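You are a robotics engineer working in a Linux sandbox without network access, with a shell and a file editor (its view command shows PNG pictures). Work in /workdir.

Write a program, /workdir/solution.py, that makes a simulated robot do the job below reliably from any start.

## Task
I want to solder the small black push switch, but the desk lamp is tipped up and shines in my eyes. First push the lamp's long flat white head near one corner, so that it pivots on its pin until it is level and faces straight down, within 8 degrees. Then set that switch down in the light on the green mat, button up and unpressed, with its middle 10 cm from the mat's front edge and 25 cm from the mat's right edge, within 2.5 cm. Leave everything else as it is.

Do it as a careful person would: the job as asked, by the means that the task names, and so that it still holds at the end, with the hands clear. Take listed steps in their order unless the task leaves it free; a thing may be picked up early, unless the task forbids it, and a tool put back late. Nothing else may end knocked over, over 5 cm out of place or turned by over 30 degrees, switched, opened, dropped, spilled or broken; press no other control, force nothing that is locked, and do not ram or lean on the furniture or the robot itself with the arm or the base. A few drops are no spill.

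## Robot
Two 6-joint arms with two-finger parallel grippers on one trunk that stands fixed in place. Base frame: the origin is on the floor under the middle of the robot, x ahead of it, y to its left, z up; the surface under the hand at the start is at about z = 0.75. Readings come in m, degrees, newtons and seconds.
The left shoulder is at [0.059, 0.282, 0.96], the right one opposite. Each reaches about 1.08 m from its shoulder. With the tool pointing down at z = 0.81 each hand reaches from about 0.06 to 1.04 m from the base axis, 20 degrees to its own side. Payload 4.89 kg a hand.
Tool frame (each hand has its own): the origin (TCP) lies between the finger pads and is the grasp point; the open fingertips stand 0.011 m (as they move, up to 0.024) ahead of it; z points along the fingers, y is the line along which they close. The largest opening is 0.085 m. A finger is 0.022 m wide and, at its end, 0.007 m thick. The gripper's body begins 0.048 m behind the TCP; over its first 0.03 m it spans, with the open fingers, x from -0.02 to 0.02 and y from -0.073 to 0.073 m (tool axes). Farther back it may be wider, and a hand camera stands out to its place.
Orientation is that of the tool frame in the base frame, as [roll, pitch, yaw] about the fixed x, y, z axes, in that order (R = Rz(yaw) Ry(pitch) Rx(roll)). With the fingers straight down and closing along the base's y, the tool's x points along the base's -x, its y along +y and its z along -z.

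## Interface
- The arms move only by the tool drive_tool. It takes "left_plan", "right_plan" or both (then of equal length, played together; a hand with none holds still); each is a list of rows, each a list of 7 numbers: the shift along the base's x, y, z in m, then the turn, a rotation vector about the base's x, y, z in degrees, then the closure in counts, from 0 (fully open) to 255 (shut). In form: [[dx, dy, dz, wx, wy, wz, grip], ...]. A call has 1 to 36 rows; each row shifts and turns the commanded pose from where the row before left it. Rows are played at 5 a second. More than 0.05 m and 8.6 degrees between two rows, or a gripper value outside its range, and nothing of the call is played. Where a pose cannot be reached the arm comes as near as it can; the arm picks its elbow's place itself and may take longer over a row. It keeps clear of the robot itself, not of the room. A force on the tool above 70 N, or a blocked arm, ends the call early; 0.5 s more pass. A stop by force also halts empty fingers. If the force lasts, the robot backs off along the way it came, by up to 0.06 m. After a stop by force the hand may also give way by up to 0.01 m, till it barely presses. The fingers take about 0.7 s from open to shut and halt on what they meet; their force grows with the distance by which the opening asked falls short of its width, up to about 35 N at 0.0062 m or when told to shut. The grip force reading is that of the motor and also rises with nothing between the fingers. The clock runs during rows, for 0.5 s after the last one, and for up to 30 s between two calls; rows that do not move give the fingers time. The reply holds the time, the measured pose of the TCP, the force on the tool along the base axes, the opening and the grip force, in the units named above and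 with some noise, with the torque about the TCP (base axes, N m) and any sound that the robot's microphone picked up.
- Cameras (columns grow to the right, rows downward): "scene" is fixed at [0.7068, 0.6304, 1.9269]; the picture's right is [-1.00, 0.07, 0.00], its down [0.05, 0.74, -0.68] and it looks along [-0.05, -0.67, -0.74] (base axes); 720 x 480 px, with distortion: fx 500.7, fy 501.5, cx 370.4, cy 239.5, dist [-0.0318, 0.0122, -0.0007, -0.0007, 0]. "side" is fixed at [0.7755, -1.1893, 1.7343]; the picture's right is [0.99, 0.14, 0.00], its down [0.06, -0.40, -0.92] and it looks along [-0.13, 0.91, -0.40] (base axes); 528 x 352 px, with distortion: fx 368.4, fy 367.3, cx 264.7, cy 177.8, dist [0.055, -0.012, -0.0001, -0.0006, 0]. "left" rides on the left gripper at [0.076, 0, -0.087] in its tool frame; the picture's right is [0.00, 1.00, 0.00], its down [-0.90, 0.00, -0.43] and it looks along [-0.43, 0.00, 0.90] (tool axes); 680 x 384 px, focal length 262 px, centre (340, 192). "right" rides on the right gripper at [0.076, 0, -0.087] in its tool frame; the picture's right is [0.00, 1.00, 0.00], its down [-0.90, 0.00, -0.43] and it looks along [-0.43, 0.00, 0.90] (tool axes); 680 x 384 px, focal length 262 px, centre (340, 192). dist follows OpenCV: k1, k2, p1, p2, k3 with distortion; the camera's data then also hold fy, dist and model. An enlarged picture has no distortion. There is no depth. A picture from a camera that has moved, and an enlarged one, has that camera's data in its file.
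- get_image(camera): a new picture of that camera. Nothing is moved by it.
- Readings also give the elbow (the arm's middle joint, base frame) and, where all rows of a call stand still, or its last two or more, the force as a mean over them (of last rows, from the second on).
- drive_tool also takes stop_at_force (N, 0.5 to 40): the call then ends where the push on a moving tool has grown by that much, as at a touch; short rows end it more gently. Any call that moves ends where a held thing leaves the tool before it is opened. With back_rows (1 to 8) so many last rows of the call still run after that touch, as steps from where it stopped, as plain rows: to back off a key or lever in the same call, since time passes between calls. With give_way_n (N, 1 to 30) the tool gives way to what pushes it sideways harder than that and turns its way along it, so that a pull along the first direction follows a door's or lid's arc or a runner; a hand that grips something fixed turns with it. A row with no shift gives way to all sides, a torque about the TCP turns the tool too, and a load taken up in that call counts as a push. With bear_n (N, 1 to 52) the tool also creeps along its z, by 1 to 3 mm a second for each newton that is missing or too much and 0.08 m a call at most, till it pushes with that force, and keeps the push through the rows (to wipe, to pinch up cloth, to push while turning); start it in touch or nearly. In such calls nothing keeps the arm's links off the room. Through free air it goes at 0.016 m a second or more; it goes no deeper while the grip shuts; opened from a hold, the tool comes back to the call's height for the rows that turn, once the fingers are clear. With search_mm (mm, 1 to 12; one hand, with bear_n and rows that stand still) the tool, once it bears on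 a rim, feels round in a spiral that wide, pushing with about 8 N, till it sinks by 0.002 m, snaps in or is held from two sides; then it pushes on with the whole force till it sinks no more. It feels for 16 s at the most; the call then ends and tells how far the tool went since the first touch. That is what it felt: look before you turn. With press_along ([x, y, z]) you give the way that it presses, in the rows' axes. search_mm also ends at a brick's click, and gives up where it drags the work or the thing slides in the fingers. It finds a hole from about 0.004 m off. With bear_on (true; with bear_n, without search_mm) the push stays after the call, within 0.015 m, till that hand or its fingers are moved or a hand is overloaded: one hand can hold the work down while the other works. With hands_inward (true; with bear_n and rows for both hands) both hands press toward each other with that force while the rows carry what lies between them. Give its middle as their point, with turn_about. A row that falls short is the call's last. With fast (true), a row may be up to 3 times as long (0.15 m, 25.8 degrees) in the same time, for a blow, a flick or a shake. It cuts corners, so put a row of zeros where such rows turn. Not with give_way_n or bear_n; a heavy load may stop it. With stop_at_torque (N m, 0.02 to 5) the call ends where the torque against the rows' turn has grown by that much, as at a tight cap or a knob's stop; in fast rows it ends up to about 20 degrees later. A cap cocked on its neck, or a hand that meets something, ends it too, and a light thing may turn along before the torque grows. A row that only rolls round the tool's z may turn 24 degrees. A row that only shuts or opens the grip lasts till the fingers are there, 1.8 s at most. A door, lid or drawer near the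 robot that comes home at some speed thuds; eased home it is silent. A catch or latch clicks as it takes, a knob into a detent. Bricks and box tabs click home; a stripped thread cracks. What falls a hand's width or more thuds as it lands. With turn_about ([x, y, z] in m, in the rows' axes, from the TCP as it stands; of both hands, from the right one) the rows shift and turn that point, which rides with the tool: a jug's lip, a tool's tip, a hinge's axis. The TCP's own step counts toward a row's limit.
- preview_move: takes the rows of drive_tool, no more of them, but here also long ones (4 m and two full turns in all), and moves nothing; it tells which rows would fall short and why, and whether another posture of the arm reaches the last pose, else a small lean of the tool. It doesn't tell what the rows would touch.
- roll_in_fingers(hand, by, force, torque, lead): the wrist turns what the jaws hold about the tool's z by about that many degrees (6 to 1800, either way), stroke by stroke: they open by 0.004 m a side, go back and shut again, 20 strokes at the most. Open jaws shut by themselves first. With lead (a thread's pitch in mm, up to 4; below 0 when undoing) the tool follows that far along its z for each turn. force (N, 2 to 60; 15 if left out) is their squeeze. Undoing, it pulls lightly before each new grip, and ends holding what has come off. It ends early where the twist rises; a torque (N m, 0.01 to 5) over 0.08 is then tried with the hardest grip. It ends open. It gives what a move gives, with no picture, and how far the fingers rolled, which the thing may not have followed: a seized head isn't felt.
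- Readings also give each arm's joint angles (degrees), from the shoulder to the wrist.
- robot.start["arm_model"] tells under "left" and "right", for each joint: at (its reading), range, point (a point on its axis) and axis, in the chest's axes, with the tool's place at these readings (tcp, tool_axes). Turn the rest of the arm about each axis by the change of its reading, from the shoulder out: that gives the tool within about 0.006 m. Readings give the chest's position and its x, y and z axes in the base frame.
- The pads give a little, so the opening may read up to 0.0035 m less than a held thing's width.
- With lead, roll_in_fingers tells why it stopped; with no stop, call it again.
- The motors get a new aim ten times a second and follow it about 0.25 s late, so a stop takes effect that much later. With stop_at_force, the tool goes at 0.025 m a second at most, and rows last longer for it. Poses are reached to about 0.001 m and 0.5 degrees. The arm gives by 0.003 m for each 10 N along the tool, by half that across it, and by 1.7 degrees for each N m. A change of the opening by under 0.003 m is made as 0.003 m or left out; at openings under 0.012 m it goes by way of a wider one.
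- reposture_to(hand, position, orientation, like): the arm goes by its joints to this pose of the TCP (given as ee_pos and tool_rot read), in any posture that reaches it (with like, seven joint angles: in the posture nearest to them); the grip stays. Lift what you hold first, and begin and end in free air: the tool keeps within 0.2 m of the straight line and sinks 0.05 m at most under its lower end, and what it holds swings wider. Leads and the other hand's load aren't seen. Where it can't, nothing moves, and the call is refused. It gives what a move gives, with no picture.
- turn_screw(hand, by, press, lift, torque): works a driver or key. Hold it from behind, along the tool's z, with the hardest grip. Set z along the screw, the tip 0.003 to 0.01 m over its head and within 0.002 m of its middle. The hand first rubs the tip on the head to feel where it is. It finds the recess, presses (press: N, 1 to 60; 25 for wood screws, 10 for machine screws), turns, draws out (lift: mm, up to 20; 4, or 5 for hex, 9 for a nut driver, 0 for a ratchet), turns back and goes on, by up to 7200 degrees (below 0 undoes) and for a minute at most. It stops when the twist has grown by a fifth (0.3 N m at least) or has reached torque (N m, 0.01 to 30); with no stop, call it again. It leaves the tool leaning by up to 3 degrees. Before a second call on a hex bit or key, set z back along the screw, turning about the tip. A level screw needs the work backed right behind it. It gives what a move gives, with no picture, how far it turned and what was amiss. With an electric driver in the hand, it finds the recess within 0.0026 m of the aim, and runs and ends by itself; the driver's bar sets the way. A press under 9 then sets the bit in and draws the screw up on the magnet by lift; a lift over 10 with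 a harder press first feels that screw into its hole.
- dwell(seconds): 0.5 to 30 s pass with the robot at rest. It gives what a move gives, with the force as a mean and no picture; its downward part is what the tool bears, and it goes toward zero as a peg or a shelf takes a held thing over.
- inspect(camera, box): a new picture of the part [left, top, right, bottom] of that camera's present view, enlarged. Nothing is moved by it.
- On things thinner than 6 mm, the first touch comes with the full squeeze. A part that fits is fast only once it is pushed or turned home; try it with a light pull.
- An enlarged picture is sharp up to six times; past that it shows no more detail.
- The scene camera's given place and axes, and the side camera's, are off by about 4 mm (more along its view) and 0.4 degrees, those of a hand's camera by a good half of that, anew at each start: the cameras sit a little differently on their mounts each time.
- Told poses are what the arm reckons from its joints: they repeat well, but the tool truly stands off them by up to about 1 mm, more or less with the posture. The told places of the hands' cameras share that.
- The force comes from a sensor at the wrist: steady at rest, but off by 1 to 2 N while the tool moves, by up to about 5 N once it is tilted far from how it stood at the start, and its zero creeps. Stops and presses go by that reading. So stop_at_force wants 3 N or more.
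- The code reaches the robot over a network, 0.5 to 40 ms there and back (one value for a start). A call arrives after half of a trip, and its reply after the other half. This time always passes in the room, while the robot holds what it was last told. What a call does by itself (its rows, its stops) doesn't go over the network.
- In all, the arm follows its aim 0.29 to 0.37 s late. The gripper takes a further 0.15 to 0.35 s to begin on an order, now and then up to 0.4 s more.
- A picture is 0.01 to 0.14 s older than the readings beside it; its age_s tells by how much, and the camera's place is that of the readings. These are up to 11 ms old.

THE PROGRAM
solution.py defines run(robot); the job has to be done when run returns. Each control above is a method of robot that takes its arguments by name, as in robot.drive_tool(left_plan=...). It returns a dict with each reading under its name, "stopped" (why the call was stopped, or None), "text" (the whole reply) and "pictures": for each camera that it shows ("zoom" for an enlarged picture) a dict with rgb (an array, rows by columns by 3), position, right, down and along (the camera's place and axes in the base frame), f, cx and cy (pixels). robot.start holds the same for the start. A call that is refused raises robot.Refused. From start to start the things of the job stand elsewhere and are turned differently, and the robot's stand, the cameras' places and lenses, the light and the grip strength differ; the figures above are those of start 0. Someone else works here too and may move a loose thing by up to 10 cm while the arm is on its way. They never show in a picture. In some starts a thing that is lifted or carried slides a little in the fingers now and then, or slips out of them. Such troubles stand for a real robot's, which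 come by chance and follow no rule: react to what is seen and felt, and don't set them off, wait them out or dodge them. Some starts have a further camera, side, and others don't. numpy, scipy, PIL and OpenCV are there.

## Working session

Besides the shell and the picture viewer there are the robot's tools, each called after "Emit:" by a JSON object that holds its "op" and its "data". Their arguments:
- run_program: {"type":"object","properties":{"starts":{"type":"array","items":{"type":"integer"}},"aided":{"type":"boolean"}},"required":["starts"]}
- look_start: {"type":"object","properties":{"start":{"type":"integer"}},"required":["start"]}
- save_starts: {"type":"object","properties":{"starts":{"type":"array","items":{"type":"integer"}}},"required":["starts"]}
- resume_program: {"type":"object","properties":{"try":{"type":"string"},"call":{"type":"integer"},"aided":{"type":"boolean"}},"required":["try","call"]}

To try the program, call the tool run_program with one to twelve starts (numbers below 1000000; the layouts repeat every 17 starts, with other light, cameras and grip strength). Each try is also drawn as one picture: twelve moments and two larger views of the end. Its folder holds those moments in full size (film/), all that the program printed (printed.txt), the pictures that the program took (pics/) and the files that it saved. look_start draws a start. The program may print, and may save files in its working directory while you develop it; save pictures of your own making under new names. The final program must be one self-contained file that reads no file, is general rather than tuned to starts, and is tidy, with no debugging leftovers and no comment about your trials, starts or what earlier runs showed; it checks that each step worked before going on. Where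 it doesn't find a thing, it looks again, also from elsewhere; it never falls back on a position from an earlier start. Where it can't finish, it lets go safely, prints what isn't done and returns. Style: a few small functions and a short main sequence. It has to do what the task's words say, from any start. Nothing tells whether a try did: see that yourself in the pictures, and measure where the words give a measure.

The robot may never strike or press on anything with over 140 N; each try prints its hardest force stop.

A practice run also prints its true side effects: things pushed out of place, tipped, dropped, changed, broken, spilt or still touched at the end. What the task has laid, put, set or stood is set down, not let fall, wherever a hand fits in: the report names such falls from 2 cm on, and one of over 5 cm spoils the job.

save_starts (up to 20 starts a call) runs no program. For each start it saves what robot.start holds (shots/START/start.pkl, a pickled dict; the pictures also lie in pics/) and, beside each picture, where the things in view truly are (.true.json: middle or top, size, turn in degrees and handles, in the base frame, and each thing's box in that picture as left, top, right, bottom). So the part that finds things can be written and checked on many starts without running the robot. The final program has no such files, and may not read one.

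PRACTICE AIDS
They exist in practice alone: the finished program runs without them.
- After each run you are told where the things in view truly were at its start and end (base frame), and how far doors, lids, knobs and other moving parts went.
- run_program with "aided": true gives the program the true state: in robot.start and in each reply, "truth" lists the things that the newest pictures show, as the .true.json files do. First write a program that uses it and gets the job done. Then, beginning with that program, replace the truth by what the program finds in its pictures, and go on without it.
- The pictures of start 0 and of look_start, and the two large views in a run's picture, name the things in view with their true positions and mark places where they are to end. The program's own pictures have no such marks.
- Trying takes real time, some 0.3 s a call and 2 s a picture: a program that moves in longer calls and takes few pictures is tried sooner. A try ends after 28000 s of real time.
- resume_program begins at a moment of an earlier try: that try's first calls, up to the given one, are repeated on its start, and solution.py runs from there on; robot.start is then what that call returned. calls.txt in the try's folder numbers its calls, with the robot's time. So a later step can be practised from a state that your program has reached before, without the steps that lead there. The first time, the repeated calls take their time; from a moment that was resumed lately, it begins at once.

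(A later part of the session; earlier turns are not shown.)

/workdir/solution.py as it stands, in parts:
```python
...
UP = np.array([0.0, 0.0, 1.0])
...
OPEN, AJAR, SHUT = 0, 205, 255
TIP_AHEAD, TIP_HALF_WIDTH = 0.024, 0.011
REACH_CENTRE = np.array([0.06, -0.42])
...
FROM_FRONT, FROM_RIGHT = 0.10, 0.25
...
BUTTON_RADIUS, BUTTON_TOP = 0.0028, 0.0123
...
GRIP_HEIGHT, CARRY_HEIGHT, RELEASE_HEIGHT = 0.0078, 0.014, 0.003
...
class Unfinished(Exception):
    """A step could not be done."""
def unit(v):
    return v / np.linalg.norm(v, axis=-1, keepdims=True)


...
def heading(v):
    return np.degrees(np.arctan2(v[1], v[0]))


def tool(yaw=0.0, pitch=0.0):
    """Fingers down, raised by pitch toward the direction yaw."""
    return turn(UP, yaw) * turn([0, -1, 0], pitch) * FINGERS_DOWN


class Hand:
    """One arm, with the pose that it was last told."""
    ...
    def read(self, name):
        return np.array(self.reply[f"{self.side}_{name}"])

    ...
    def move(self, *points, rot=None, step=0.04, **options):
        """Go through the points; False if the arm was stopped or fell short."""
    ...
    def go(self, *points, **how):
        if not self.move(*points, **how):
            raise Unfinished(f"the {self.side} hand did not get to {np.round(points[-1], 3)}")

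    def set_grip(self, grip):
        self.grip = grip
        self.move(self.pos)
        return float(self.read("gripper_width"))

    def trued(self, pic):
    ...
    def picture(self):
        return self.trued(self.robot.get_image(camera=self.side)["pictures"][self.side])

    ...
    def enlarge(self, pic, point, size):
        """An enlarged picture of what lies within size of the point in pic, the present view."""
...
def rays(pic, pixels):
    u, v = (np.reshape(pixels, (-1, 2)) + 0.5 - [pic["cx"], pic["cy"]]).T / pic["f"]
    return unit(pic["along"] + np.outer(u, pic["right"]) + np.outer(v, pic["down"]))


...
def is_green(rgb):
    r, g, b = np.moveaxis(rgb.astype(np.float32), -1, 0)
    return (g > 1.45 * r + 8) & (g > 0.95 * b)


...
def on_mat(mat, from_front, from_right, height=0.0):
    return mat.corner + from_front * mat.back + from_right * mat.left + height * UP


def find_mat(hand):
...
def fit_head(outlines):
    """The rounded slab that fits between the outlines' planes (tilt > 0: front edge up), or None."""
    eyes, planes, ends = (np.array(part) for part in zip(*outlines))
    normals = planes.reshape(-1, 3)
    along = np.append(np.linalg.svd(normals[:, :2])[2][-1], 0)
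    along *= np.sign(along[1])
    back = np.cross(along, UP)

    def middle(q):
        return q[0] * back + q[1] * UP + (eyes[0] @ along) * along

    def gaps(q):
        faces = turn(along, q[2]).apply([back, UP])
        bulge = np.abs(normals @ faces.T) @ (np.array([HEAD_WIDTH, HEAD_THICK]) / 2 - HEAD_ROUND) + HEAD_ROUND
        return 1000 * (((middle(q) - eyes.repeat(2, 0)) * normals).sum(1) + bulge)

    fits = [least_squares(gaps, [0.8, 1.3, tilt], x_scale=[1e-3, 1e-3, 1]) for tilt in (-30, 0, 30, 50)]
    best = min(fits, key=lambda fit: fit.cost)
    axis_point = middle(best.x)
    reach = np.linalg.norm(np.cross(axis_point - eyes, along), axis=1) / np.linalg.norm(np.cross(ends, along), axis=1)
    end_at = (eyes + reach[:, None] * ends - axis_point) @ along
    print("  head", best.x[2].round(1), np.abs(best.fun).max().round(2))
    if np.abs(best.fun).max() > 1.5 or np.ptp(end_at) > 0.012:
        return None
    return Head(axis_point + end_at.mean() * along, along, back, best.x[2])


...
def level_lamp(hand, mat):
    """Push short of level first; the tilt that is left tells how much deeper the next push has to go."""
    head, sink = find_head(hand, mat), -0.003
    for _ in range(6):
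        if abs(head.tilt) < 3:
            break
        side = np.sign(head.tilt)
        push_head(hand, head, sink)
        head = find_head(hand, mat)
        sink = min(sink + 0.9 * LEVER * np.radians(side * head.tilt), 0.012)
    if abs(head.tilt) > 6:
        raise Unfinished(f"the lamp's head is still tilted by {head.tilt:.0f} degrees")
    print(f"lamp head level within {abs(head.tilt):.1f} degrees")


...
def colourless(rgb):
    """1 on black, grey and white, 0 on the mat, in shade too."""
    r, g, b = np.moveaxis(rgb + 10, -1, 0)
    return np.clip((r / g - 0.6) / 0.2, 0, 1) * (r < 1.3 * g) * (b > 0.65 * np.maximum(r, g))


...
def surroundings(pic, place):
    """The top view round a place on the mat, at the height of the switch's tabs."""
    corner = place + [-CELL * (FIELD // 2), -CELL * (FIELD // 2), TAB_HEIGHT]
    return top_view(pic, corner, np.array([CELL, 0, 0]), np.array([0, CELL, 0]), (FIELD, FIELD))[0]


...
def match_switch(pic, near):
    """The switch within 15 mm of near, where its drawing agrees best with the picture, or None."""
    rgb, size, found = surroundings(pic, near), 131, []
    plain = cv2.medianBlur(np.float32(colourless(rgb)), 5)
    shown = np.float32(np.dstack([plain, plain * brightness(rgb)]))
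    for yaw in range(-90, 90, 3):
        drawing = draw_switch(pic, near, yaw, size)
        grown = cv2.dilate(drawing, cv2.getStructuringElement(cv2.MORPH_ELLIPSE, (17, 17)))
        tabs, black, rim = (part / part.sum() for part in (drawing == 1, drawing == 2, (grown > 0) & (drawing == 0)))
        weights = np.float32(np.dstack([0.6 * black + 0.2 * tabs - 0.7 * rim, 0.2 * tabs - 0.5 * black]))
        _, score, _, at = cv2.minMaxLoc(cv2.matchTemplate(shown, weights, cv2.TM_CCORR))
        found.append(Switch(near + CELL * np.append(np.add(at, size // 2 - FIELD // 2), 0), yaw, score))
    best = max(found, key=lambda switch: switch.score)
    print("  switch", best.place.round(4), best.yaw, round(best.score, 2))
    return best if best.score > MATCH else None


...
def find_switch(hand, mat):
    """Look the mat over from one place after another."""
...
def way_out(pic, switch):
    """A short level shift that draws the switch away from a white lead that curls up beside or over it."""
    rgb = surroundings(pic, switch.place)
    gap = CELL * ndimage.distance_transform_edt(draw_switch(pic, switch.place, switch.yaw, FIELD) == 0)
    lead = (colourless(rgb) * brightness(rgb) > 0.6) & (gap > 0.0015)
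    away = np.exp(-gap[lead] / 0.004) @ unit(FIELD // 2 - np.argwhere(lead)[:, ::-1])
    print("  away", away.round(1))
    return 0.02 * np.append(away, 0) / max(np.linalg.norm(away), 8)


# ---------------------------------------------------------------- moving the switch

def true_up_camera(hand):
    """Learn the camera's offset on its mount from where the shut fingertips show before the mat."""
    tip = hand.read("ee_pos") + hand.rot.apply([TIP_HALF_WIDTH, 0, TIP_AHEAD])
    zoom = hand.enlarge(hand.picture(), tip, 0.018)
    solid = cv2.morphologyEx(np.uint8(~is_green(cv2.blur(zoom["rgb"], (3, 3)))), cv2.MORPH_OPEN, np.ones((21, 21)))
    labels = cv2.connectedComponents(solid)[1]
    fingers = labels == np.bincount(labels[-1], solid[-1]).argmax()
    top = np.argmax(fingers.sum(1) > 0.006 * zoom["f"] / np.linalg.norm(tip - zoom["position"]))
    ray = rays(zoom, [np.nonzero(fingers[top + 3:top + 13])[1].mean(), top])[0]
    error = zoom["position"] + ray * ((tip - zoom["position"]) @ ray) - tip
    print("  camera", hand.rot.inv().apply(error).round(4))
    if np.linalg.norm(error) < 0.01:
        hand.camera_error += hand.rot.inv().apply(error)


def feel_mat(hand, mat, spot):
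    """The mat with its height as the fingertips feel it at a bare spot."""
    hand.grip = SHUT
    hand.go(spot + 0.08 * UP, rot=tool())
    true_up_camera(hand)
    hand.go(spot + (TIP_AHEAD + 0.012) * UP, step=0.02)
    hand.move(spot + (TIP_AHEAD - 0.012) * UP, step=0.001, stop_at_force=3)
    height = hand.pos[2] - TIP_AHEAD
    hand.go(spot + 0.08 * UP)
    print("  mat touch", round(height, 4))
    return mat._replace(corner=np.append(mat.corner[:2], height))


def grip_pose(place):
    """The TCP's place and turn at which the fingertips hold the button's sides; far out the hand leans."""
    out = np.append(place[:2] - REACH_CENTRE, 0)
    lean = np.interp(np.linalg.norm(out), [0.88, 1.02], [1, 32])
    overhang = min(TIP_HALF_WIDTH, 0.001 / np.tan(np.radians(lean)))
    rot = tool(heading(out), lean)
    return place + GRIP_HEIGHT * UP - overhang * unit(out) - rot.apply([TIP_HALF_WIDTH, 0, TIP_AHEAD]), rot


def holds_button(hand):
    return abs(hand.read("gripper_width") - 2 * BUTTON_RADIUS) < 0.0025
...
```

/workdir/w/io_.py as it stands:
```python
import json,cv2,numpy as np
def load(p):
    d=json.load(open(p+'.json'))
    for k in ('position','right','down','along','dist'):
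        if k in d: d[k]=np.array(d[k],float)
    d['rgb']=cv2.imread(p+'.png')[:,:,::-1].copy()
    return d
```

View /workdir/w/m.png

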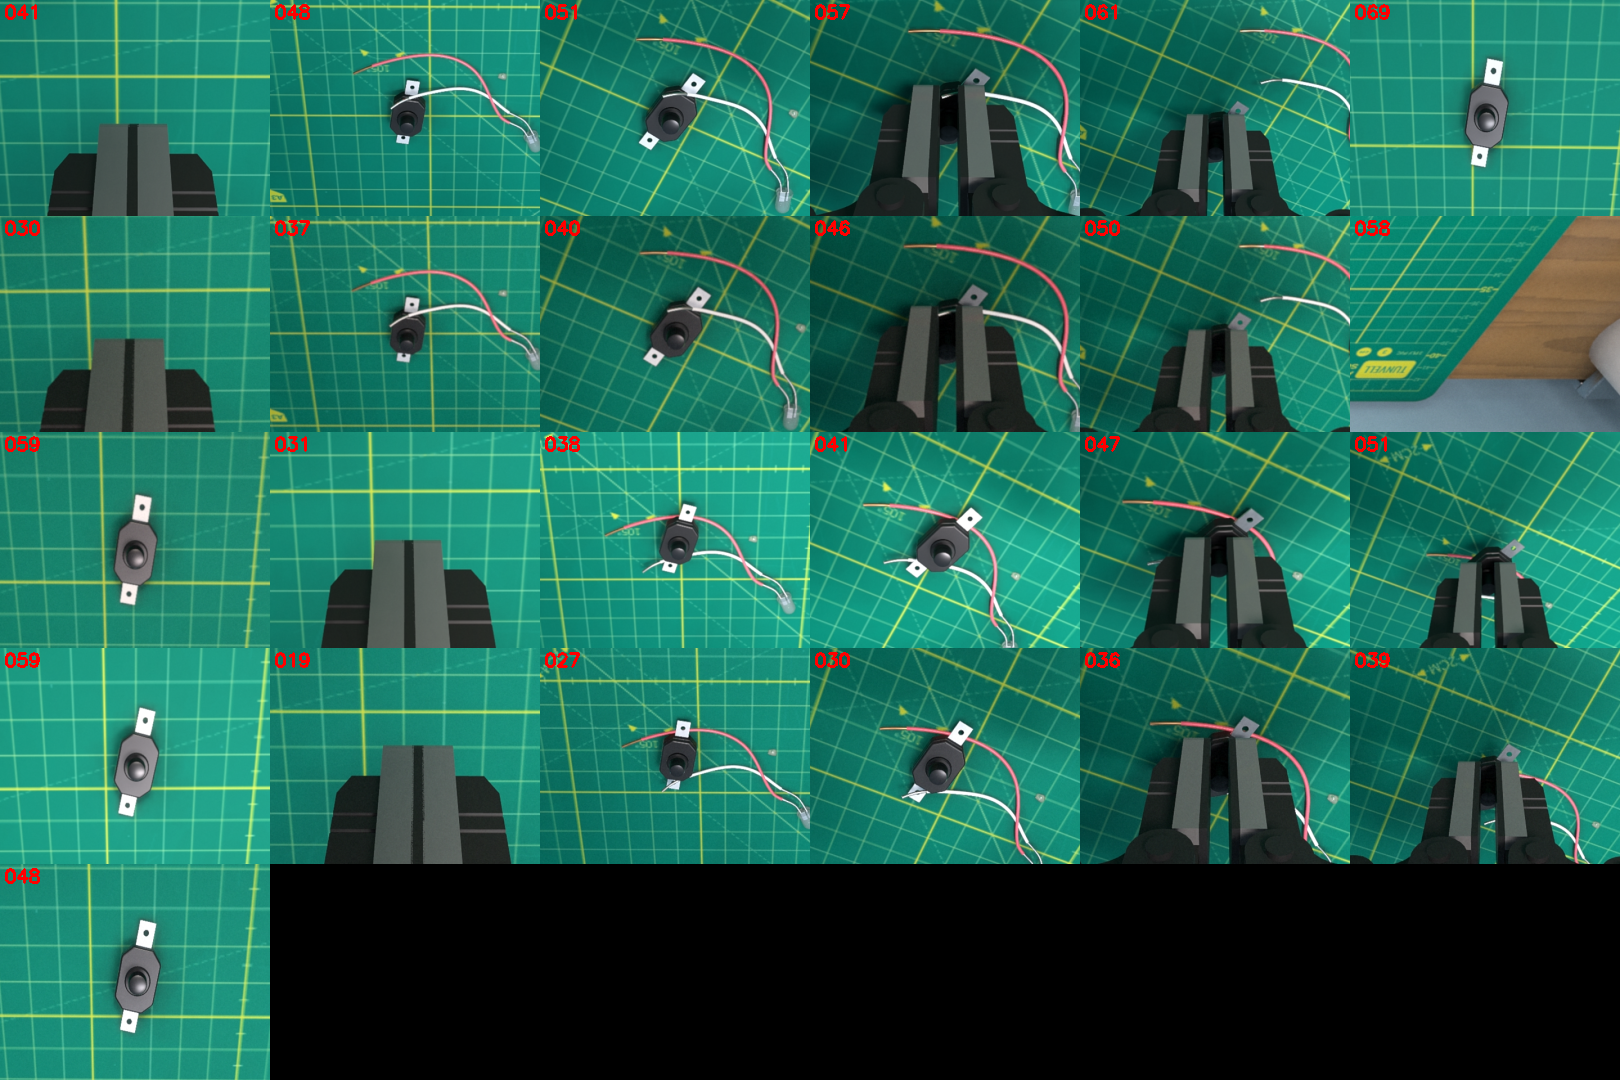

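```bash
cd /workdir && python - <<'E'
s=open('solution.py').read()
s=s[:s.index('# ---------------------------------------------------------------- moving the switch')]
s+='''# ---------------------------------------------------------------- moving the switch

def true_up_camera(hand, pic):
    """Learn the camera's offset on its mount from where the shut fingertips show before the mat."""
    tip = hand.read("ee_pos") + hand.rot.apply([TIP_HALF_WIDTH, 0, TIP_AHEAD])
    zoom = hand.enlarge(pic, tip, 0.018)
    solid = cv2.morphologyEx(np.uint8(~is_green(cv2.blur(zoom["rgb"], (3, 3)))), cv2.MORPH_OPEN, np.ones((21, 21)))
    labels = cv2.connectedComponents(solid)[1]
    fingers = labels == np.bincount(labels[-1], solid[-1]).argmax()
    top = np.argmax(fingers.sum(1) > 0.006 * zoom["f"] / np.linalg.norm(tip - zoom["position"]))
    ray = rays(zoom, [np.nonzero(fingers[top + 3:top + 13])[1].mean(), top])[0]
    error = zoom["position"] + ray * ((tip - zoom["position"]) @ ray) - tip
    dbg("camera", hand.rot.inv().apply(error).round(4))
    if np.linalg.norm(error) < 0.01:
        hand.camera_error += hand.rot.inv().apply(error)


def feel_mat(hand, mat):
    """The mat with its height as the shut fingertips feel it at a bare spot."""
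    hand.grip = SHUT
    for from_front, from_right in ((0.10, 0.25), (0.05, 0.30), (0.16, 0.20), (0.16, 0.12)):
        spot = on_mat(mat, from_front, from_right)
        hand.go(spot + 0.09 * UP, rot=tool())
        pic = hand.picture()
        dbg("bare", colourless(surroundings(pic, spot))[55:-55, 55:-55].mean().round(3))
        if colourless(surroundings(pic, spot))[55:-55, 55:-55].mean() < 0.05:
            true_up_camera(hand, pic)
            hand.go(spot + (TIP_AHEAD + 0.012) * UP, step=0.02)
            hand.move(spot + (TIP_AHEAD - 0.012) * UP, step=0.001, stop_at_force=4)
            touched, height = hand.reply["stopped"], hand.pos[2] - TIP_AHEAD
            dbg("touch", round(height, 4), touched)
            hand.go(spot + 0.09 * UP)
            if touched:
                return mat._replace(corner=np.append(mat.corner[:2], height))
    raise Unfinished("the mat could not be felt at a bare spot")


def grip_pose(place):
    """The TCP's place and turn at which the fingertips hold the button's sides; far out the hand leans."""
    out = np.append(place[:2] - REACH_CENTRE, 0)
    lean = np.interp(np.linalg.norm(out), [0.88, 1.02], [1, 32])
    overhang = min(TIP_HALF_WIDTH, 0.001 / np.tan(np.radians(lean)))
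    rot = tool(heading(out), lean)
    return place + GRIP_HEIGHT * UP - overhang * unit(out) - rot.apply([TIP_HALF_WIDTH, 0, TIP_AHEAD]), rot


def holds_button(hand):
    return abs(hand.read("gripper_width") - 2 * BUTTON_RADIUS) < 0.0025


def grip_button(hand, place):
    """Pinch the button from the sides, above the body and the leads; True if it is between the fingers."""
    tcp, rot = grip_pose(place)
    hand.set_grip(AJAR)
    hand.go(tcp + 0.012 * UP, rot=rot, step=0.015)
    if hand.move(tcp, step=0.003, stop_at_force=4):
        hand.set_grip(SHUT)
    dbg("grip", (hand.read("ee_pos") - tcp).round(4), hand.read("gripper_width"), hand.reply["stopped"])
    return holds_button(hand)


def carry(hand, aside, shift):
    """Draw the switch aside, carry it low by shift and lower it; True if it stayed in the fingers."""
    start = hand.pos
    if hand.move(start + 0.002 * UP, start + aside + CARRY_HEIGHT * UP, step=0.003) and holds_button(hand):
        hand.move(start + shift + CARRY_HEIGHT * UP, step=0.012)
    dbg("carried", hand.pos.round(3), hand.read("gripper_width"), hand.reply["stopped"])
    if holds_button(hand):
        hand.move(np.append(hand.pos[:2], start[2] + RELEASE_HEIGHT), step=0.002, stop_at_force=3)
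    dbg("lowered", hand.pos.round(3), hand.read("gripper_width"), hand.reply["stopped"])
    return holds_button(hand)


def move_switch(hand, switch, goal):
    """Look at the switch from close by and take it to the goal; True if it was set down button up."""
    tcp, rot = grip_pose(switch.place)
    hand.go(tcp + 0.045 * UP, rot=rot)
    pic = hand.enlarge(hand.picture(), switch.place, 0.035)
    switch = match_switch(pic, switch.place)
    if not switch:
        return False
    set_down = grip_button(hand, switch.place) and carry(hand, way_out(pic, switch), goal - switch.place)
    hand.set_grip(AJAR)
    hand.go(hand.pos + 0.04 * UP, step=0.015)
    return set_down


def place_switch(hand, seen_mat):
    """Move the switch until it has been set down and is seen on its spot."""
    for _ in range(4):
        mat = feel_mat(hand, seen_mat)
        goal = on_mat(mat, FROM_FRONT, FROM_RIGHT)
        switch = find_switch(hand, mat)
        for _ in range(3):
            set_down = move_switch(hand, switch, goal)
            switch = find_switch(hand, mat)
            off = np.linalg.norm(switch.place - goal)
            if set_down and off < 0.012:
                print(f"switch set down {1000 * off:.0f} mm from its spot")
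                return
            print("  again")  # dbg
    raise Unfinished("the switch kept slipping or moving away")


def withdraw(hand):
    """Back off along the fingers and toward the robot, then go home with the hand open."""
    hand.move(hand.pos - hand.rot.apply([0, 0, 0.05]))
    hand.grip = OPEN
    hand.move(np.array([hand.home[0], hand.pos[1], max(hand.pos[2], 0.95)]))
    hand.move(hand.home, rot=tool())


def run(robot):
    hand = Hand(robot, "right")
    left_to_do = "the lamp is not level and the switch is not placed"
    try:
        mat = find_mat(hand)
        level_lamp(hand, mat)
        left_to_do = "the switch is not placed"
        place_switch(hand, mat)
    except (Unfinished, robot.Refused) as why:
        print(f"Not done: {left_to_do}: {why}")
    withdraw(hand)


def dbg(*a): open("log.txt", "a").write(" ".join(map(str, a)) + "\\n")  # dbg
'''
s=s.replace('print("  head"','dbg("head"').replace('print("  switch"','dbg("switch"').replace('print("  away"','dbg("away"')
s=s.replace('''        self.move(self.pos)
        return float(self.read("gripper_width"))
''','''        self.move(self.pos)
''')
s=s.replace('if abs(head.tilt) < 3:','if abs(head.tilt) < 2.5:')
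open('w/dev.py','w').write(s)
E
cp w/dev.py solution.py; python - <<'E'
import sys,glob; sys.path[:0]=['w','.']
from io_ import load
from solution import *
for r in sorted(glob.glob('runs/009*')+glob.glob('runs/01[02]*')):
    z=sorted(glob.glob(r+'/pics/*zoom.png'))[0]
    n=int(z[-12:-9]); pic=load(z[:-12]+'%03d_right'%(n-1))
    spot=pic['position']+[0.076,0,0]; spot[2]=0.753
    print(r[9:],colourless(surroundings(pic,spot))[55:-55,55:-55].mean().round(3),end='; ')
E
```

```text
start4 0.035; start9 0.014; start17 0.057; start18 0.023; start19 0.028; start20 0.014; start23 0.051; start24 0.031; start25 0.014; start27 0.035; start19 0.016; start24 0.062; start27 0.023; start44 0.057; 
```

Emit:
{"op": "run_program", "data": {"starts": [100,101,102,103,104,105,106,107,108,109,110,111]}}

```text
start 100: the program ran to its end; ended at 92 s after 65 calls; force stops 0; side effects: none; picture: runs/013_start100/film.png
truly, at the start (base frame, m): lamp head middle [0.811, 0.105, 1.337], turned to -38.0 degrees (shut -40.0, open 40.0); push switch middle [0.801, -0.063, 0.756], turned -109.0 degrees; craft mat top [0.691, 0.0, 0.753], turned -90.0 degrees
truly, at the end (base frame, m): lamp head middle [0.81, 0.105, 1.337], turned to -0.0 degrees (shut -40.0, open 40.0); push switch middle [0.643, -0.049, 0.756], turned -116.0 degrees; craft mat top [0.691, 0.0, 0.753], turned -90.0 degrees
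truly, parts that move: lamp head turns from -40 (shut) to 40 (open) degrees: -38 at the start, -38 to -0 on the way, -0 at the end; glue gun trigger slides from 0 (shut) to 10 (open) mm: -0 at the start, -0 to -0 on the way, -0 at the end; push switch button slides from 0 (shut) to 2 (open) mm: -0 at the start, -0 to -0 on the way, -0 at the end
lamp head level within 1.2 degrees
  again
switch set down 2 mm from its spot

start 101: the program ran to its end; ended at 71 s after 49 calls; force stops 0; side effects: none; picture: runs/013_start101/film.png
truly, at the start (base frame, m): lamp head middle [0.811, 0.105, 1.337], turned to -38.0 degrees (shut -40.0, open 40.0); push switch middle [0.801, -0.063, 0.756], turned -109.0 degrees; craft mat top [0.691, 0.0, 0.753], turned -90.0 degrees
truly, at the end (base frame, m): lamp head middle [0.81, 0.105, 1.337], turned to -1.0 degrees (shut -40.0, open 40.0); push switch middle [0.644, -0.049, 0.756], turned -114.0 degrees; craft mat top [0.691, 0.0, 0.753], turned -90.0 degrees
truly, parts that move: lamp head turns from -40 (shut) to 40 (open) degrees: -38 at the start, -38 to -1 on the way, -1 at the end; glue gun trigger slides from 0 (shut) to 10 (open) mm: -0 at the start, -0 to -0 on the way, -0 at the end; push switch button slides from 0 (shut) to 2 (open) mm: -0 at the start, -0 to -0 on the way, -0 at the end
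lamp head level within 0.2 degrees
switch set down 3 mm from its spot

start 102: the program ran to its end; ended at 98 s after 75 calls; force stops 0; side effects: none; picture: runs/013_start102/film.png
truly, at the start (base frame, m): lamp head middle [0.811, 0.105, 1.337], turned to -38.0 degrees (shut -40.0, open 40.0); push switch middle [0.78, -0.064, 0.756], turned -97.0 degrees; craft mat top [0.691, 0.0, 0.753], turned -90.0 degrees
truly, at the end (base frame, m): lamp head middle [0.81, 0.105, 1.337], turned to -2.4 degrees (shut -40.0, open 40.0); push switch middle [0.646, -0.05, 0.756], turned -71.0 degrees; craft mat top [0.691, 0.0, 0.753], turned -90.0 degrees
truly, parts that move: lamp head turns from -40 (shut) to 40 (open) degrees: -38 at the start, -38 to -2.4 on the way, -2.4 at the end; glue gun trigger slides from 0 (shut) to 10 (open) mm: -0 at the start, -0 to -0 on the way, -0 at the end; push switch button slides from 0 (shut) to 2 (open) mm: -0 at the start, -0 to -0 on the way, -0 at the end
lamp head level within 0.5 degrees
  again
  again
switch set down 3 mm from its spot

start 103: the program ran to its end; ended at 74 s after 51 calls; force stops 0; side effects: none; picture: runs/013_start103/film.png
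truly, at the start (base frame, m): lamp head middle [0.811, 0.055, 1.337], turned to -38.0 degrees (shut -40.0, open 40.0); push switch middle [0.782, -0.119, 0.756], turned 146.0 degrees; craft mat top [0.691, -0.05, 0.753], turned -90.0 degrees
truly, at the end (base frame, m): lamp head middle [0.81, 0.055, 1.337], turned to -1.6 degrees (shut -40.0, open 40.0); push switch middle [0.643, -0.096, 0.756], turned 148.0 degrees; craft mat top [0.691, -0.05, 0.753], turned -90.0 degrees
truly, parts that move: lamp head turns from -40 (shut) to 40 (open) degrees: -38 at the start, -38 to -1.6 on the way, -1.6 at the end; glue gun trigger slides from 0 (shut) to 10 (open) mm: -0 at the start, -0 to -0 on the way, -0 at the end; push switch button slides from 0 (shut) to 2 (open) mm: -0 at the start, -0 to -0 on the way, -0 at the end
lamp head level within 0.1 degrees
switch set down 1 mm from its spot

start 104: the program ran to its end; ended at 69 s after 49 calls; force stops 0; side effects: none; picture: runs/013_start104/film.png
truly, at the start (base frame, m): lamp head middle [0.811, 0.055, 1.337], turned to -38.0 degrees (shut -40.0, open 40.0); push switch middle [0.782, -0.118, 0.756], turned 170.0 degrees; craft mat top [0.691, -0.05, 0.753], turned -90.0 degrees
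truly, at the end (base frame, m): lamp head middle [0.81, 0.055, 1.337], turned to -3.2 degrees (shut -40.0, open 40.0); push switch middle [0.638, -0.097, 0.756], turned 169.0 degrees; craft mat top [0.691, -0.05, 0.753], turned -90.0 degrees
truly, parts that move: lamp head turns from -40 (shut) to 40 (open) degrees: -38 at the start, -38 to -3.2 on the way, -3.2 at the end; glue gun trigger slides from 0 (shut) to 10 (open) mm: -0 at the start, -0 to -0 on the way, -0 at the end; push switch button slides from 0 (shut) to 2 (open) mm: -0 at the start, -0 to -0 on the way, -0 at the end
lamp head level within 2.3 degrees
switch set down 2 mm from its spot

start 105: the program ran to its end; ended at 75 s after 49 calls; force stops 0; side effects: none; picture: runs/013_start105/film.png
truly, at the start (base frame, m): lamp head middle [0.911, 0.055, 1.337], turned to -38.0 degrees (shut -40.0, open 40.0); push switch middle [0.901, -0.113, 0.756], turned -109.0 degrees; craft mat top [0.791, -0.05, 0.753], turned -90.0 degrees
truly, at the end (base frame, m): lamp head middle [0.91, 0.055, 1.337], turned to 0.2 degrees (shut -40.0, open 40.0); push switch middle [0.741, -0.101, 0.756], turned -111.0 degrees; craft mat top [0.791, -0.05, 0.753], turned -90.0 degrees
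truly, parts that move: lamp head turns from -40 (shut) to 40 (open) degrees: -38 at the start, -38 to 0.2 on the way, 0.2 at the end; glue gun trigger slides from 0 (shut) to 10 (open) mm: -0 at the start, -0 to -0 on the way, -0 at the end; push switch button slides from 0 (shut) to 2 (open) mm: -0 at the start, -0 to -0 on the way, -0 at the end
lamp head level within 1.6 degrees
switch set down 1 mm from its spot

start 106: the program ran to its end; ended at 74 s after 49 calls; force stops 0; side effects: none; picture: runs/013_start106/film.png
truly, at the start (base frame, m): lamp head middle [0.811, 0.105, 1.337], turned to -38.0 degrees (shut -40.0, open 40.0); push switch middle [0.801, -0.063, 0.756], turned -109.0 degrees; craft mat top [0.691, 0.0, 0.753], turned -90.0 degrees
truly, at the end (base frame, m): lamp head middle [0.81, 0.105, 1.337], turned to -1.6 degrees (shut -40.0, open 40.0); push switch middle [0.644, -0.053, 0.756], turned -114.0 degrees; craft mat top [0.691, 0.0, 0.753], turned -90.0 degrees
truly, parts that move: lamp head turns from -40 (shut) to 40 (open) degrees: -38 at the start, -38 to -1.6 on the way, -1.6 at the end; glue gun trigger slides from 0 (shut) to 10 (open) mm: -0 at the start, -0 to -0 on the way, -0 at the end; push switch button slides from 0 (shut) to 2 (open) mm: -0 at the start, -0 to -0 on the way, -0 at the end
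lamp head level within 0.9 degrees
switch set down 2 mm from its spot

start 107: the program ran to its end; ended at 73 s after 49 calls; force stops 0; side effects: none; picture: runs/013_start107/film.png
truly, at the start (base frame, m): lamp head middle [0.811, 0.105, 1.337], turned to -38.0 degrees (shut -40.0, open 40.0); push switch middle [0.801, -0.063, 0.756], turned -109.0 degrees; craft mat top [0.691, 0.0, 0.753], turned -90.0 degrees
truly, at the end (base frame, m): lamp head middle [0.81, 0.105, 1.337], turned to -1.0 degrees (shut -40.0, open 40.0); push switch middle [0.643, -0.051, 0.756], turned -113.0 degrees; craft mat top [0.691, 0.0, 0.753], turned -90.0 degrees
truly, parts that move: lamp head turns from -40 (shut) to 40 (open) degrees: -38 at the start, -38 to -1 on the way, -1 at the end; glue gun trigger slides from 0 (shut) to 10 (open) mm: -0 at the start, -0 to -0 on the way, -0 at the end; push switch button slides from 0 (shut) to 2 (open) mm: -0 at the start, -0 to -0 on the way, -0 at the end
lamp head level within 0.0 degrees
switch set down 3 mm from its spot

start 108: the program ran to its end; ended at 98 s after 67 calls; force stops 0; side effects: none; picture: runs/013_start108/film.png
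truly, at the start (base frame, m): lamp head middle [0.811, 0.155, 1.337], turned to -38.0 degrees (shut -40.0, open 40.0); push switch middle [0.775, -0.002, 0.757], turned -98.0 degrees; craft mat top [0.691, 0.05, 0.753], turned -90.0 degrees
truly, at the end (base frame, m): lamp head middle [0.81, 0.155, 1.337], turned to 0.5 degrees (shut -40.0, open 40.0); push switch middle [0.644, -0.001, 0.756], turned -112.0 degrees; craft mat top [0.691, 0.05, 0.753], turned -90.0 degrees
truly, parts that move: lamp head turns from -40 (shut) to 40 (open) degrees: -38 at the start, -38 to 2.1 on the way, 0.5 at the end; glue gun trigger slides from 0 (shut) to 10 (open) mm: -0 at the start, -0 to -0 on the way, -0 at the end; push switch button slides from 0 (shut) to 2 (open) mm: -0 at the start, -0 to -0 on the way, -0 at the end
lamp head level within 1.1 degrees
switch set down 2 mm from its spot

start 109: the program ran to its end; ended at 75 s after 49 calls; force stops 0; side effects: none; picture: runs/013_start109/film.png
truly, at the start (base frame, m): lamp head middle [0.911, 0.155, 1.337], turned to -38.0 degrees (shut -40.0, open 40.0); push switch middle [0.88, -0.011, 0.757], turned 163.0 degrees; craft mat top [0.791, 0.05, 0.753], turned -90.0 degrees
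truly, at the end (base frame, m): lamp head middle [0.91, 0.155, 1.337], turned to 0.3 degrees (shut -40.0, open 40.0); push switch middle [0.738, -0.003, 0.756], turned 168.0 degrees; craft mat top [0.791, 0.05, 0.753], turned -90.0 degrees
truly, parts that move: lamp head turns from -40 (shut) to 40 (open) degrees: -38 at the start, -38 to 0.3 on the way, 0.3 at the end; glue gun trigger slides from 0 (shut) to 10 (open) mm: -0 at the start, -0 to -0 on the way, -0 at the end; push switch button slides from 0 (shut) to 2 (open) mm: -0 at the start, -0 to -0 on the way, -0 at the end
lamp head level within 1.5 degrees
switch set down 1 mm from its spot

start 110: the program ran to its end; ended at 73 s after 49 calls; force stops 0; side effects: none; picture: runs/013_start110/film.png
truly, at the start (base frame, m): lamp head middle [0.811, 0.155, 1.337], turned to -38.0 degrees (shut -40.0, open 40.0); push switch middle [0.782, -0.02, 0.756], turned 105.0 degrees; craft mat top [0.691, 0.05, 0.753], turned -90.0 degrees
truly, at the end (base frame, m): lamp head middle [0.81, 0.155, 1.337], turned to -1.5 degrees (shut -40.0, open 40.0); push switch middle [0.645, -0.004, 0.756], turned 104.0 degrees; craft mat top [0.691, 0.05, 0.753], turned -90.0 degrees
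truly, parts that move: lamp head turns from -40 (shut) to 40 (open) degrees: -38 at the start, -38 to -1.5 on the way, -1.5 at the end; glue gun trigger slides from 0 (shut) to 10 (open) mm: -0 at the start, -0 to -0 on the way, -0 at the end; push switch button slides from 0 (shut) to 2 (open) mm: -0 at the start, -0 to -0 on the way, -0 at the end
lamp head level within 0.8 degrees
switch set down 1 mm from its spot

start 111: the program ran to its end; ended at 71 s after 51 calls; force stops 0; side effects: none; picture: runs/013_start111/film.png
truly, at the start (base frame, m): lamp head middle [0.861, 0.055, 1.337], turned to -38.0 degrees (shut -40.0, open 40.0); push switch middle [0.832, -0.122, 0.756], turned 147.0 degrees; craft mat top [0.741, -0.05, 0.753], turned -90.0 degrees
truly, at the end (base frame, m): lamp head middle [0.86, 0.055, 1.337], turned to 1.8 degrees (shut -40.0, open 40.0); push switch middle [0.694, -0.103, 0.756], turned 147.0 degrees; craft mat top [0.741, -0.05, 0.753], turned -90.0 degrees
truly, parts that move: lamp head turns from -40 (shut) to 40 (open) degrees: -38 at the start, -38 to 1.8 on the way, 1.8 at the end; glue gun trigger slides from 0 (shut) to 10 (open) mm: -0 at the start, -0 to -0 on the way, -0 at the end; push switch button slides from 0 (shut) to 2 (open) mm: -0 at the start, -0 to -0 on the way, -0 at the end
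lamp head level within 0.0 degrees
switch set down 1 mm from its spot
```

```bash
cd /workdir && for s in 100 102 108; do echo == $s; grep -v head runs/013_start$s/log.txt | cut -c1-110; done; grep -h -E "bare" runs/013*/log.txt | tr '\n' ' '; grep -h touch runs/013*/log.txt | cut -c7-12 | tr '\n' ' '; grep -h switch runs/013*/log.txt | awk '{print $NF}' | sort | tr '\n' ' '; grep -h touch runs/013_start100/log.txt
```

```text
== 100
bare 0.054
bare 0.005
camera [-0.0021 -0.0023 -0.0014]
touch 0.7526 stopped in row 15 (right hand): the force on the tool changed by as much as was asked; the comman
switch [ 0.7973 -0.0625  0.7526] 72 0.8
switch [ 0.7988 -0.0631  0.7526] 72 0.84
grip [-0.0008 -0.0006  0.    ] 0.0057 None
away [80.7 -3.6]
carried [ 0.664 -0.053  0.798] 0.0 stopped in row 14 (right hand): the held thing left the tool; the commanded
lowered [ 0.664 -0.053  0.798] 0.0 stopped in row 14 (right hand): the held thing left the tool; the commanded
switch [ 0.7107 -0.0556  0.7526] 60 0.85
switch [ 0.7122 -0.0559  0.7526] 60 0.85
grip [ 0.0001  0.0001 -0.0002] 0.0057 None
away [0. 0.]
carried [ 0.64  -0.05   0.799] 0.0057 None
lowered [ 0.64  -0.05   0.788] 0.0057 None
switch [ 0.638  -0.0496  0.7526] 63 0.85
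== 102
bare 0.032
camera [-0.003   0.0034 -0.0019]
touch 0.7533 stopped in row 16 (right hand): the force on the tool changed by as much as was asked; the comman
switch [ 0.7758 -0.0634  0.7533] 84 0.79
switch [ 0.7776 -0.0649  0.7533] 84 0.82
grip [ 0.0005  0.0004 -0.0006] 0.0055 None
away [-92.9 -69.4]
carried [ 0.671 -0.058  0.798] 0.0 stopped in row 9 (right hand): the held thing left the tool; the commanded 
lowered [ 0.671 -0.058  0.798] 0.0 stopped in row 9 (right hand): the held thing left the tool; the commanded 
switch [ 0.7115 -0.0653  0.7533] -84 0.86
switch [ 0.7139 -0.0668  0.7533] -84 0.85
grip [-0.0001 -0.0002 -0.0001] 0.0 None
switch [0.6867 0.0097 0.7533] -69 0.73
switch [0.6897 0.0076 0.7533] -69 0.84
grip [-0.0002 -0.0002  0.0001] 0.0055 None
away [ 1.6 -3.8]
carried [ 0.643 -0.051  0.799] 0.0055 None
lowered [ 0.643 -0.051  0.788] 0.0055 None
switch [ 0.6402 -0.0497  0.7533] -72 0.84
== 108
bare 0.04
camera [-0.0036  0.0003 -0.0022]
touch 0.7528 stopped in row 14 (right hand): the force on the tool changed by as much as was asked; the comman
switch [ 0.7729 -0.0014  0.7528] 81 0.7
switch [ 0.7732 -0.0026  0.7528] 81 0.81
grip [-0.0001 -0.0004  0.0004] 0.0055 None
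away [-123.9  -46.2]
carried [ 0.64  -0.001  0.799] 0.0055 None
lowered [ 0.64  -0.001  0.788] 0.0055 None
switch [ 6.421e-01 -5.000e-04  7.528e-01] 69 0.79
bare 0.054 bare 0.005 bare 0.02 bare 0.032 bare 0.051 bare 0.033 bare 0.024 bare 0.021 bare 0.038 bare 0.018 bare 0.04 bare 0.03 bare 0.029 bare 0.064 bare 0.037 0.7526 0.7522 0.7533 0.7529 0.7533 0.7527 0.7532 0.7531 0.7528 0.7525 0.7539 0.753  0.7 0.73 0.75 0.75 0.76 0.77 0.77 0.78 0.78 0.78 0.78 0.79 0.79 0.79 0.79 0.8 0.8 0.8 0.8 0.8 0.8 0.81 0.81 0.81 0.81 0.81 0.82 0.82 0.82 0.82 0.83 0.84 0.84 0.84 0.85 0.85 0.85 0.85 0.85 0.86 0.86 0.87 touch 0.7526 stopped in row 15 (right hand): the force on the tool changed by as much as was asked; the commanded pose now lies on the row's line, as far along as the tool got
```

```bash
cd /workdir && sed -n 36,62p runs/013_start102/calls.txt | tr '\n' ';'; cat > w/exp_tail.py <<'E'

def run(robot):
    hand = Hand(robot, "right")
    print(hand.pos, hand.read("gripper_width"))
    r = robot.get_image(camera="right")
    print([t["centre"] for t in r["truth"] if t["name"] == "push switch"] if isinstance(r["truth"], list) else [t["centre"] for t in r["truth"]["things"] if t["name"] == "push switch"])
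    hand.grip = AJAR
    withdraw(hand)
E
cat w/dev.py w/exp_tail.py > solution.py
```

```text
36 51.2 s drive_tool;37 52.8 s drive_tool;38 54.0 s drive_tool;39 56.5 s drive_tool;40 58.6 s drive_tool;41 59.8 s drive_tool;42 61.1 s drive_tool;43 62.7 s drive_tool;44 62.7 s get_image;45 62.8 s inspect;46 64.6 s drive_tool;47 64.6 s get_image;48 64.7 s inspect;49 66.7 s drive_tool;50 67.9 s drive_tool;51 69.5 s drive_tool;52 70.8 s drive_tool;53 72.0 s drive_tool;54 73.2 s drive_tool;55 74.9 s drive_tool;56 74.9 s get_image;57 74.9 s inspect;58 76.8 s drive_tool;59 76.8 s get_image;60 76.8 s inspect;61 78.7 s drive_tool;62 79.9 s drive_tool;
```

Emit:
{"op": "resume_program", "data": {"try": "013_start102", "call": 51, "aided": true}}

```text
start 102: the program ran to its end; ended at 74 s after 4 calls; force stops 0; side effects: none; picture: runs/014_start102/film.png
truly, at the start (base frame, m): lamp head middle [0.811, 0.105, 1.337], turned to -38.0 degrees (shut -40.0, open 40.0); push switch middle [0.78, -0.064, 0.756], turned -97.0 degrees; craft mat top [0.691, 0.0, 0.753], turned -90.0 degrees
truly, at the end (base frame, m): lamp head middle [0.81, 0.105, 1.337], turned to -2.4 degrees (shut -40.0, open 40.0); push switch middle [0.692, 0.009, 0.756], turned -69.0 degrees; craft mat top [0.691, 0.0, 0.753], turned -90.0 degrees; wire middle [0.781, -0.054, 0.754]; push switch button middle [0.692, 0.009, 0.762], slid to -0.0 (shut 0.0, open 0.002); wire middle [0.791, -0.051, 0.755]; craft mat middle [0.766, 0.0, 0.751], turned -90.0 degrees; wired led middle [0.807, -0.022, 0.756], turned 24.0 degrees; glued pencil middle [0.731, 0.048, 0.762], turned 9.0 degrees; wire middle [0.736, 0.07, 0.772]; taped battery middle [0.744, 0.068, 0.762],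 turned -81.0 degrees; glued pencil middle [0.727, 0.083, 0.762], turned 9.0 degrees; battery clip middle [0.771, 0.072, 0.762], turned -81.0 degrees; tape strip middle [0.601, -0.18, 0.754], its own corners [[0.581, -0.171, 0.754], [0.581, -0.19, 0.754], [0.62, -0.189, 0.758], [0.62, -0.17, 0.758]], 100% lying open; release card middle [0.601, -0.18, 0.753], turned -87.0 degrees; pencil middle [0.69, -0.245, 0.756], turned -2.0 degrees
truly, parts that move: lamp head turns from -40 (shut) to 40 (open) degrees: -38 at the start, -38 to -2.4 on the way, -2.4 at the end; glue gun trigger slides from 0 (shut) to 10 (open) mm: -0 at the start, -0 to -0 on the way, -0 at the end; push switch button slides from 0 (shut) to 2 (open) mm: -0 at the start, -0 to -0 on the way, -0 at the end
[ 0.7134 -0.0672  0.7853] 0.0164
[[0.692, 0.009, 0.756]]
```

```bash
cd /workdir && python - <<'E'
s=open('w/dev.py').read()
old=s[s.index('        dbg("bare"'):s.index('            true_up_camera(hand, pic)')]
new='''        dbg("bare", is_bare(pic, spot))
        if is_bare(pic, spot):
'''
s=s.replace(old,new)
s=s.replace('''def true_up_camera(hand, pic):''','''def is_bare(pic, spot):
    """True if nothing wider than the printed lines lies on the mat within 18 mm of the spot."""
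    return not ndimage.minimum_filter(~is_green(surroundings(pic, spot)), 9)[55:-55, 55:-55].any()


def true_up_camera(hand, pic):''')
open('w/dev.py','w').write(s)
E
python - <<'E'
import sys,glob; sys.path[:0]=['w']
from io_ import load
from dev import *
for r in sorted(glob.glob('runs/009*')+glob.glob('runs/01[023]*')):
    z=sorted(glob.glob(r+'/pics/*zoom.png'))[0]
    n=int(z[-12:-9]); pic=load(z[:-12]+'%03d_right'%(n-1))
    spot=pic['position']+[0.076,0,0]; spot[2]=0.753
    m=~is_green(surroundings(pic,spot))
    print(r[14:],[k for k in range(1,12) if ndimage.minimum_filter(m,k)[55:-55,55:-55].any()][-1],is_bare(pic,spot),end='; ')
E
cat > w/exp_tail.py <<'E'

def run(robot):
    global grip_pose
    hand = Hand(robot, "right")
    seen = find_mat(hand)
    mat = feel_mat(hand, seen)
    normal = grip_pose
    for ff, fr in ((0.345, 0.245), (0.32, 0.31), (0.245, 0.315), (0.33, 0.17), (0.19, 0.305)):
        sw = find_switch(hand, mat)
        far = on_mat(mat, ff, fr)
        tcp, rot = normal(far)
        if np.linalg.norm(far[:2] - REACH_CENTRE) > np.linalg.norm(sw.place[:2] - REACH_CENTRE):
            grip_pose = lambda p: (tcp - far + p, rot)
        ok = move_switch(hand, sw, far)
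        grip_pose = normal
        print("put", far.round(3), ok, round(np.degrees(np.arccos(-rot.as_matrix()[2, 2]))))
        try:
            place_switch(hand, seen)
        except Unfinished as e:
            print("FAIL", e)
            break
    withdraw(hand)
E
cat w/dev.py w/exp_tail.py > solution.py
```

```text
4 6 True; 9 5 True; 17 8 True; 18 4 True; 19 5 True; 20 6 True; 23 7 True; 24 6 True; 25 4 True; 27 6 True; 19 6 True; 24 8 True; 27 5 True; 44 9 False; Traceback (most recent call last):
  File "<stdin>", line 6, in <module>
  File "/workdir/w/io_.py", line 3, in load
    d=json.load(open(p+'.json'))
                ~~~~^^^^^^^^^^^
FileNotFoundError: [Errno 2] No such file or directory: 'runs/013_start100/pics/032_right.json'
```

Emit:
{"op": "run_program", "data": {"starts": [7,3], "aided": true}}

```text
start 7: the program ran to its end; ended at 267 s after 240 calls; force stops 0; side effects: switch button was changed; picture: runs/015_start7/film.png
truly, at the start (base frame, m): lamp head middle [0.911, 0.155, 1.337], turned to -38.0 degrees (shut -40.0, open 40.0); push switch middle [0.88, -0.011, 0.757], turned 163.0 degrees; craft mat top [0.791, 0.05, 0.753], turned -90.0 degrees
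truly, at the end (base frame, m): lamp head middle [0.911, 0.155, 1.337], turned to -38.0 degrees (shut -40.0, open 40.0); push switch middle [0.74, 0.003, 0.756], turned 175.0 degrees; craft mat top [0.791, 0.05, 0.753], turned -90.0 degrees
truly, parts that move: lamp head turns from -40 (shut) to 40 (open) degrees: -38 at the start, -38 to -38 on the way, -38 at the end; glue gun trigger slides from 0 (shut) to 10 (open) mm: -0 at the start, -0 to -0 on the way, -0 at the end; push switch button slides from 0 (shut) to 2 (open) mm: -0 at the start, -0 to -0 on the way, -0 at the end
put [ 0.984 -0.004  0.753] False 30
  again
  again
switch set down 2 mm from its spot
put [0.959 0.061 0.753] False 32
switch set down 2 mm from its spot
put [0.884 0.066 0.753] False 18
switch set down 1 mm from its spot
put [ 0.968 -0.079  0.753] False 21
switch set down 2 mm from its spot
put [0.829 0.056 0.753] True 6
switch set down 3 mm from its spot

start 3: the program ran to its end; ended at 323 s after 281 calls; force stops 0; side effects: none; picture: runs/015_start3/film.png
truly, at the start (base frame, m): lamp head middle [0.911, 0.055, 1.337], turned to -38.0 degrees (shut -40.0, open 40.0); push switch middle [0.901, -0.113, 0.756], turned -109.0 degrees; craft mat top [0.791, -0.05, 0.753], turned -90.0 degrees
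truly, at the end (base frame, m): lamp head middle [0.911, 0.055, 1.337], turned to -38.0 degrees (shut -40.0, open 40.0); push switch middle [0.739, -0.101, 0.756], turned -83.0 degrees; craft mat top [0.791, -0.048, 0.753], turned -90.0 degrees
truly, parts that move: lamp head turns from -40 (shut) to 40 (open) degrees: -38 at the start, -38 to -38 on the way, -38 at the end; glue gun trigger slides from 0 (shut) to 10 (open) mm: -0 at the start, -0 to -0 on the way, -0 at the end; push switch button slides from 0 (shut) to 2 (open) mm: -0 at the start, -0 to -0 on the way, -0 at the end
put [ 0.981 -0.105  0.752] False 22
switch set down 1 mm from its spot
put [ 0.956 -0.04   0.752] False 22
  again
  again
  again
switch set down 1 mm from its spot
put [ 0.881 -0.036  0.752] False 7
switch set down 2 mm from its spot
put [ 0.966 -0.18   0.752] True 14
  again
  again
switch set down 1 mm from its spot
put [ 0.826 -0.046  0.752] True 1
switch set down 1 mm from its spot
```

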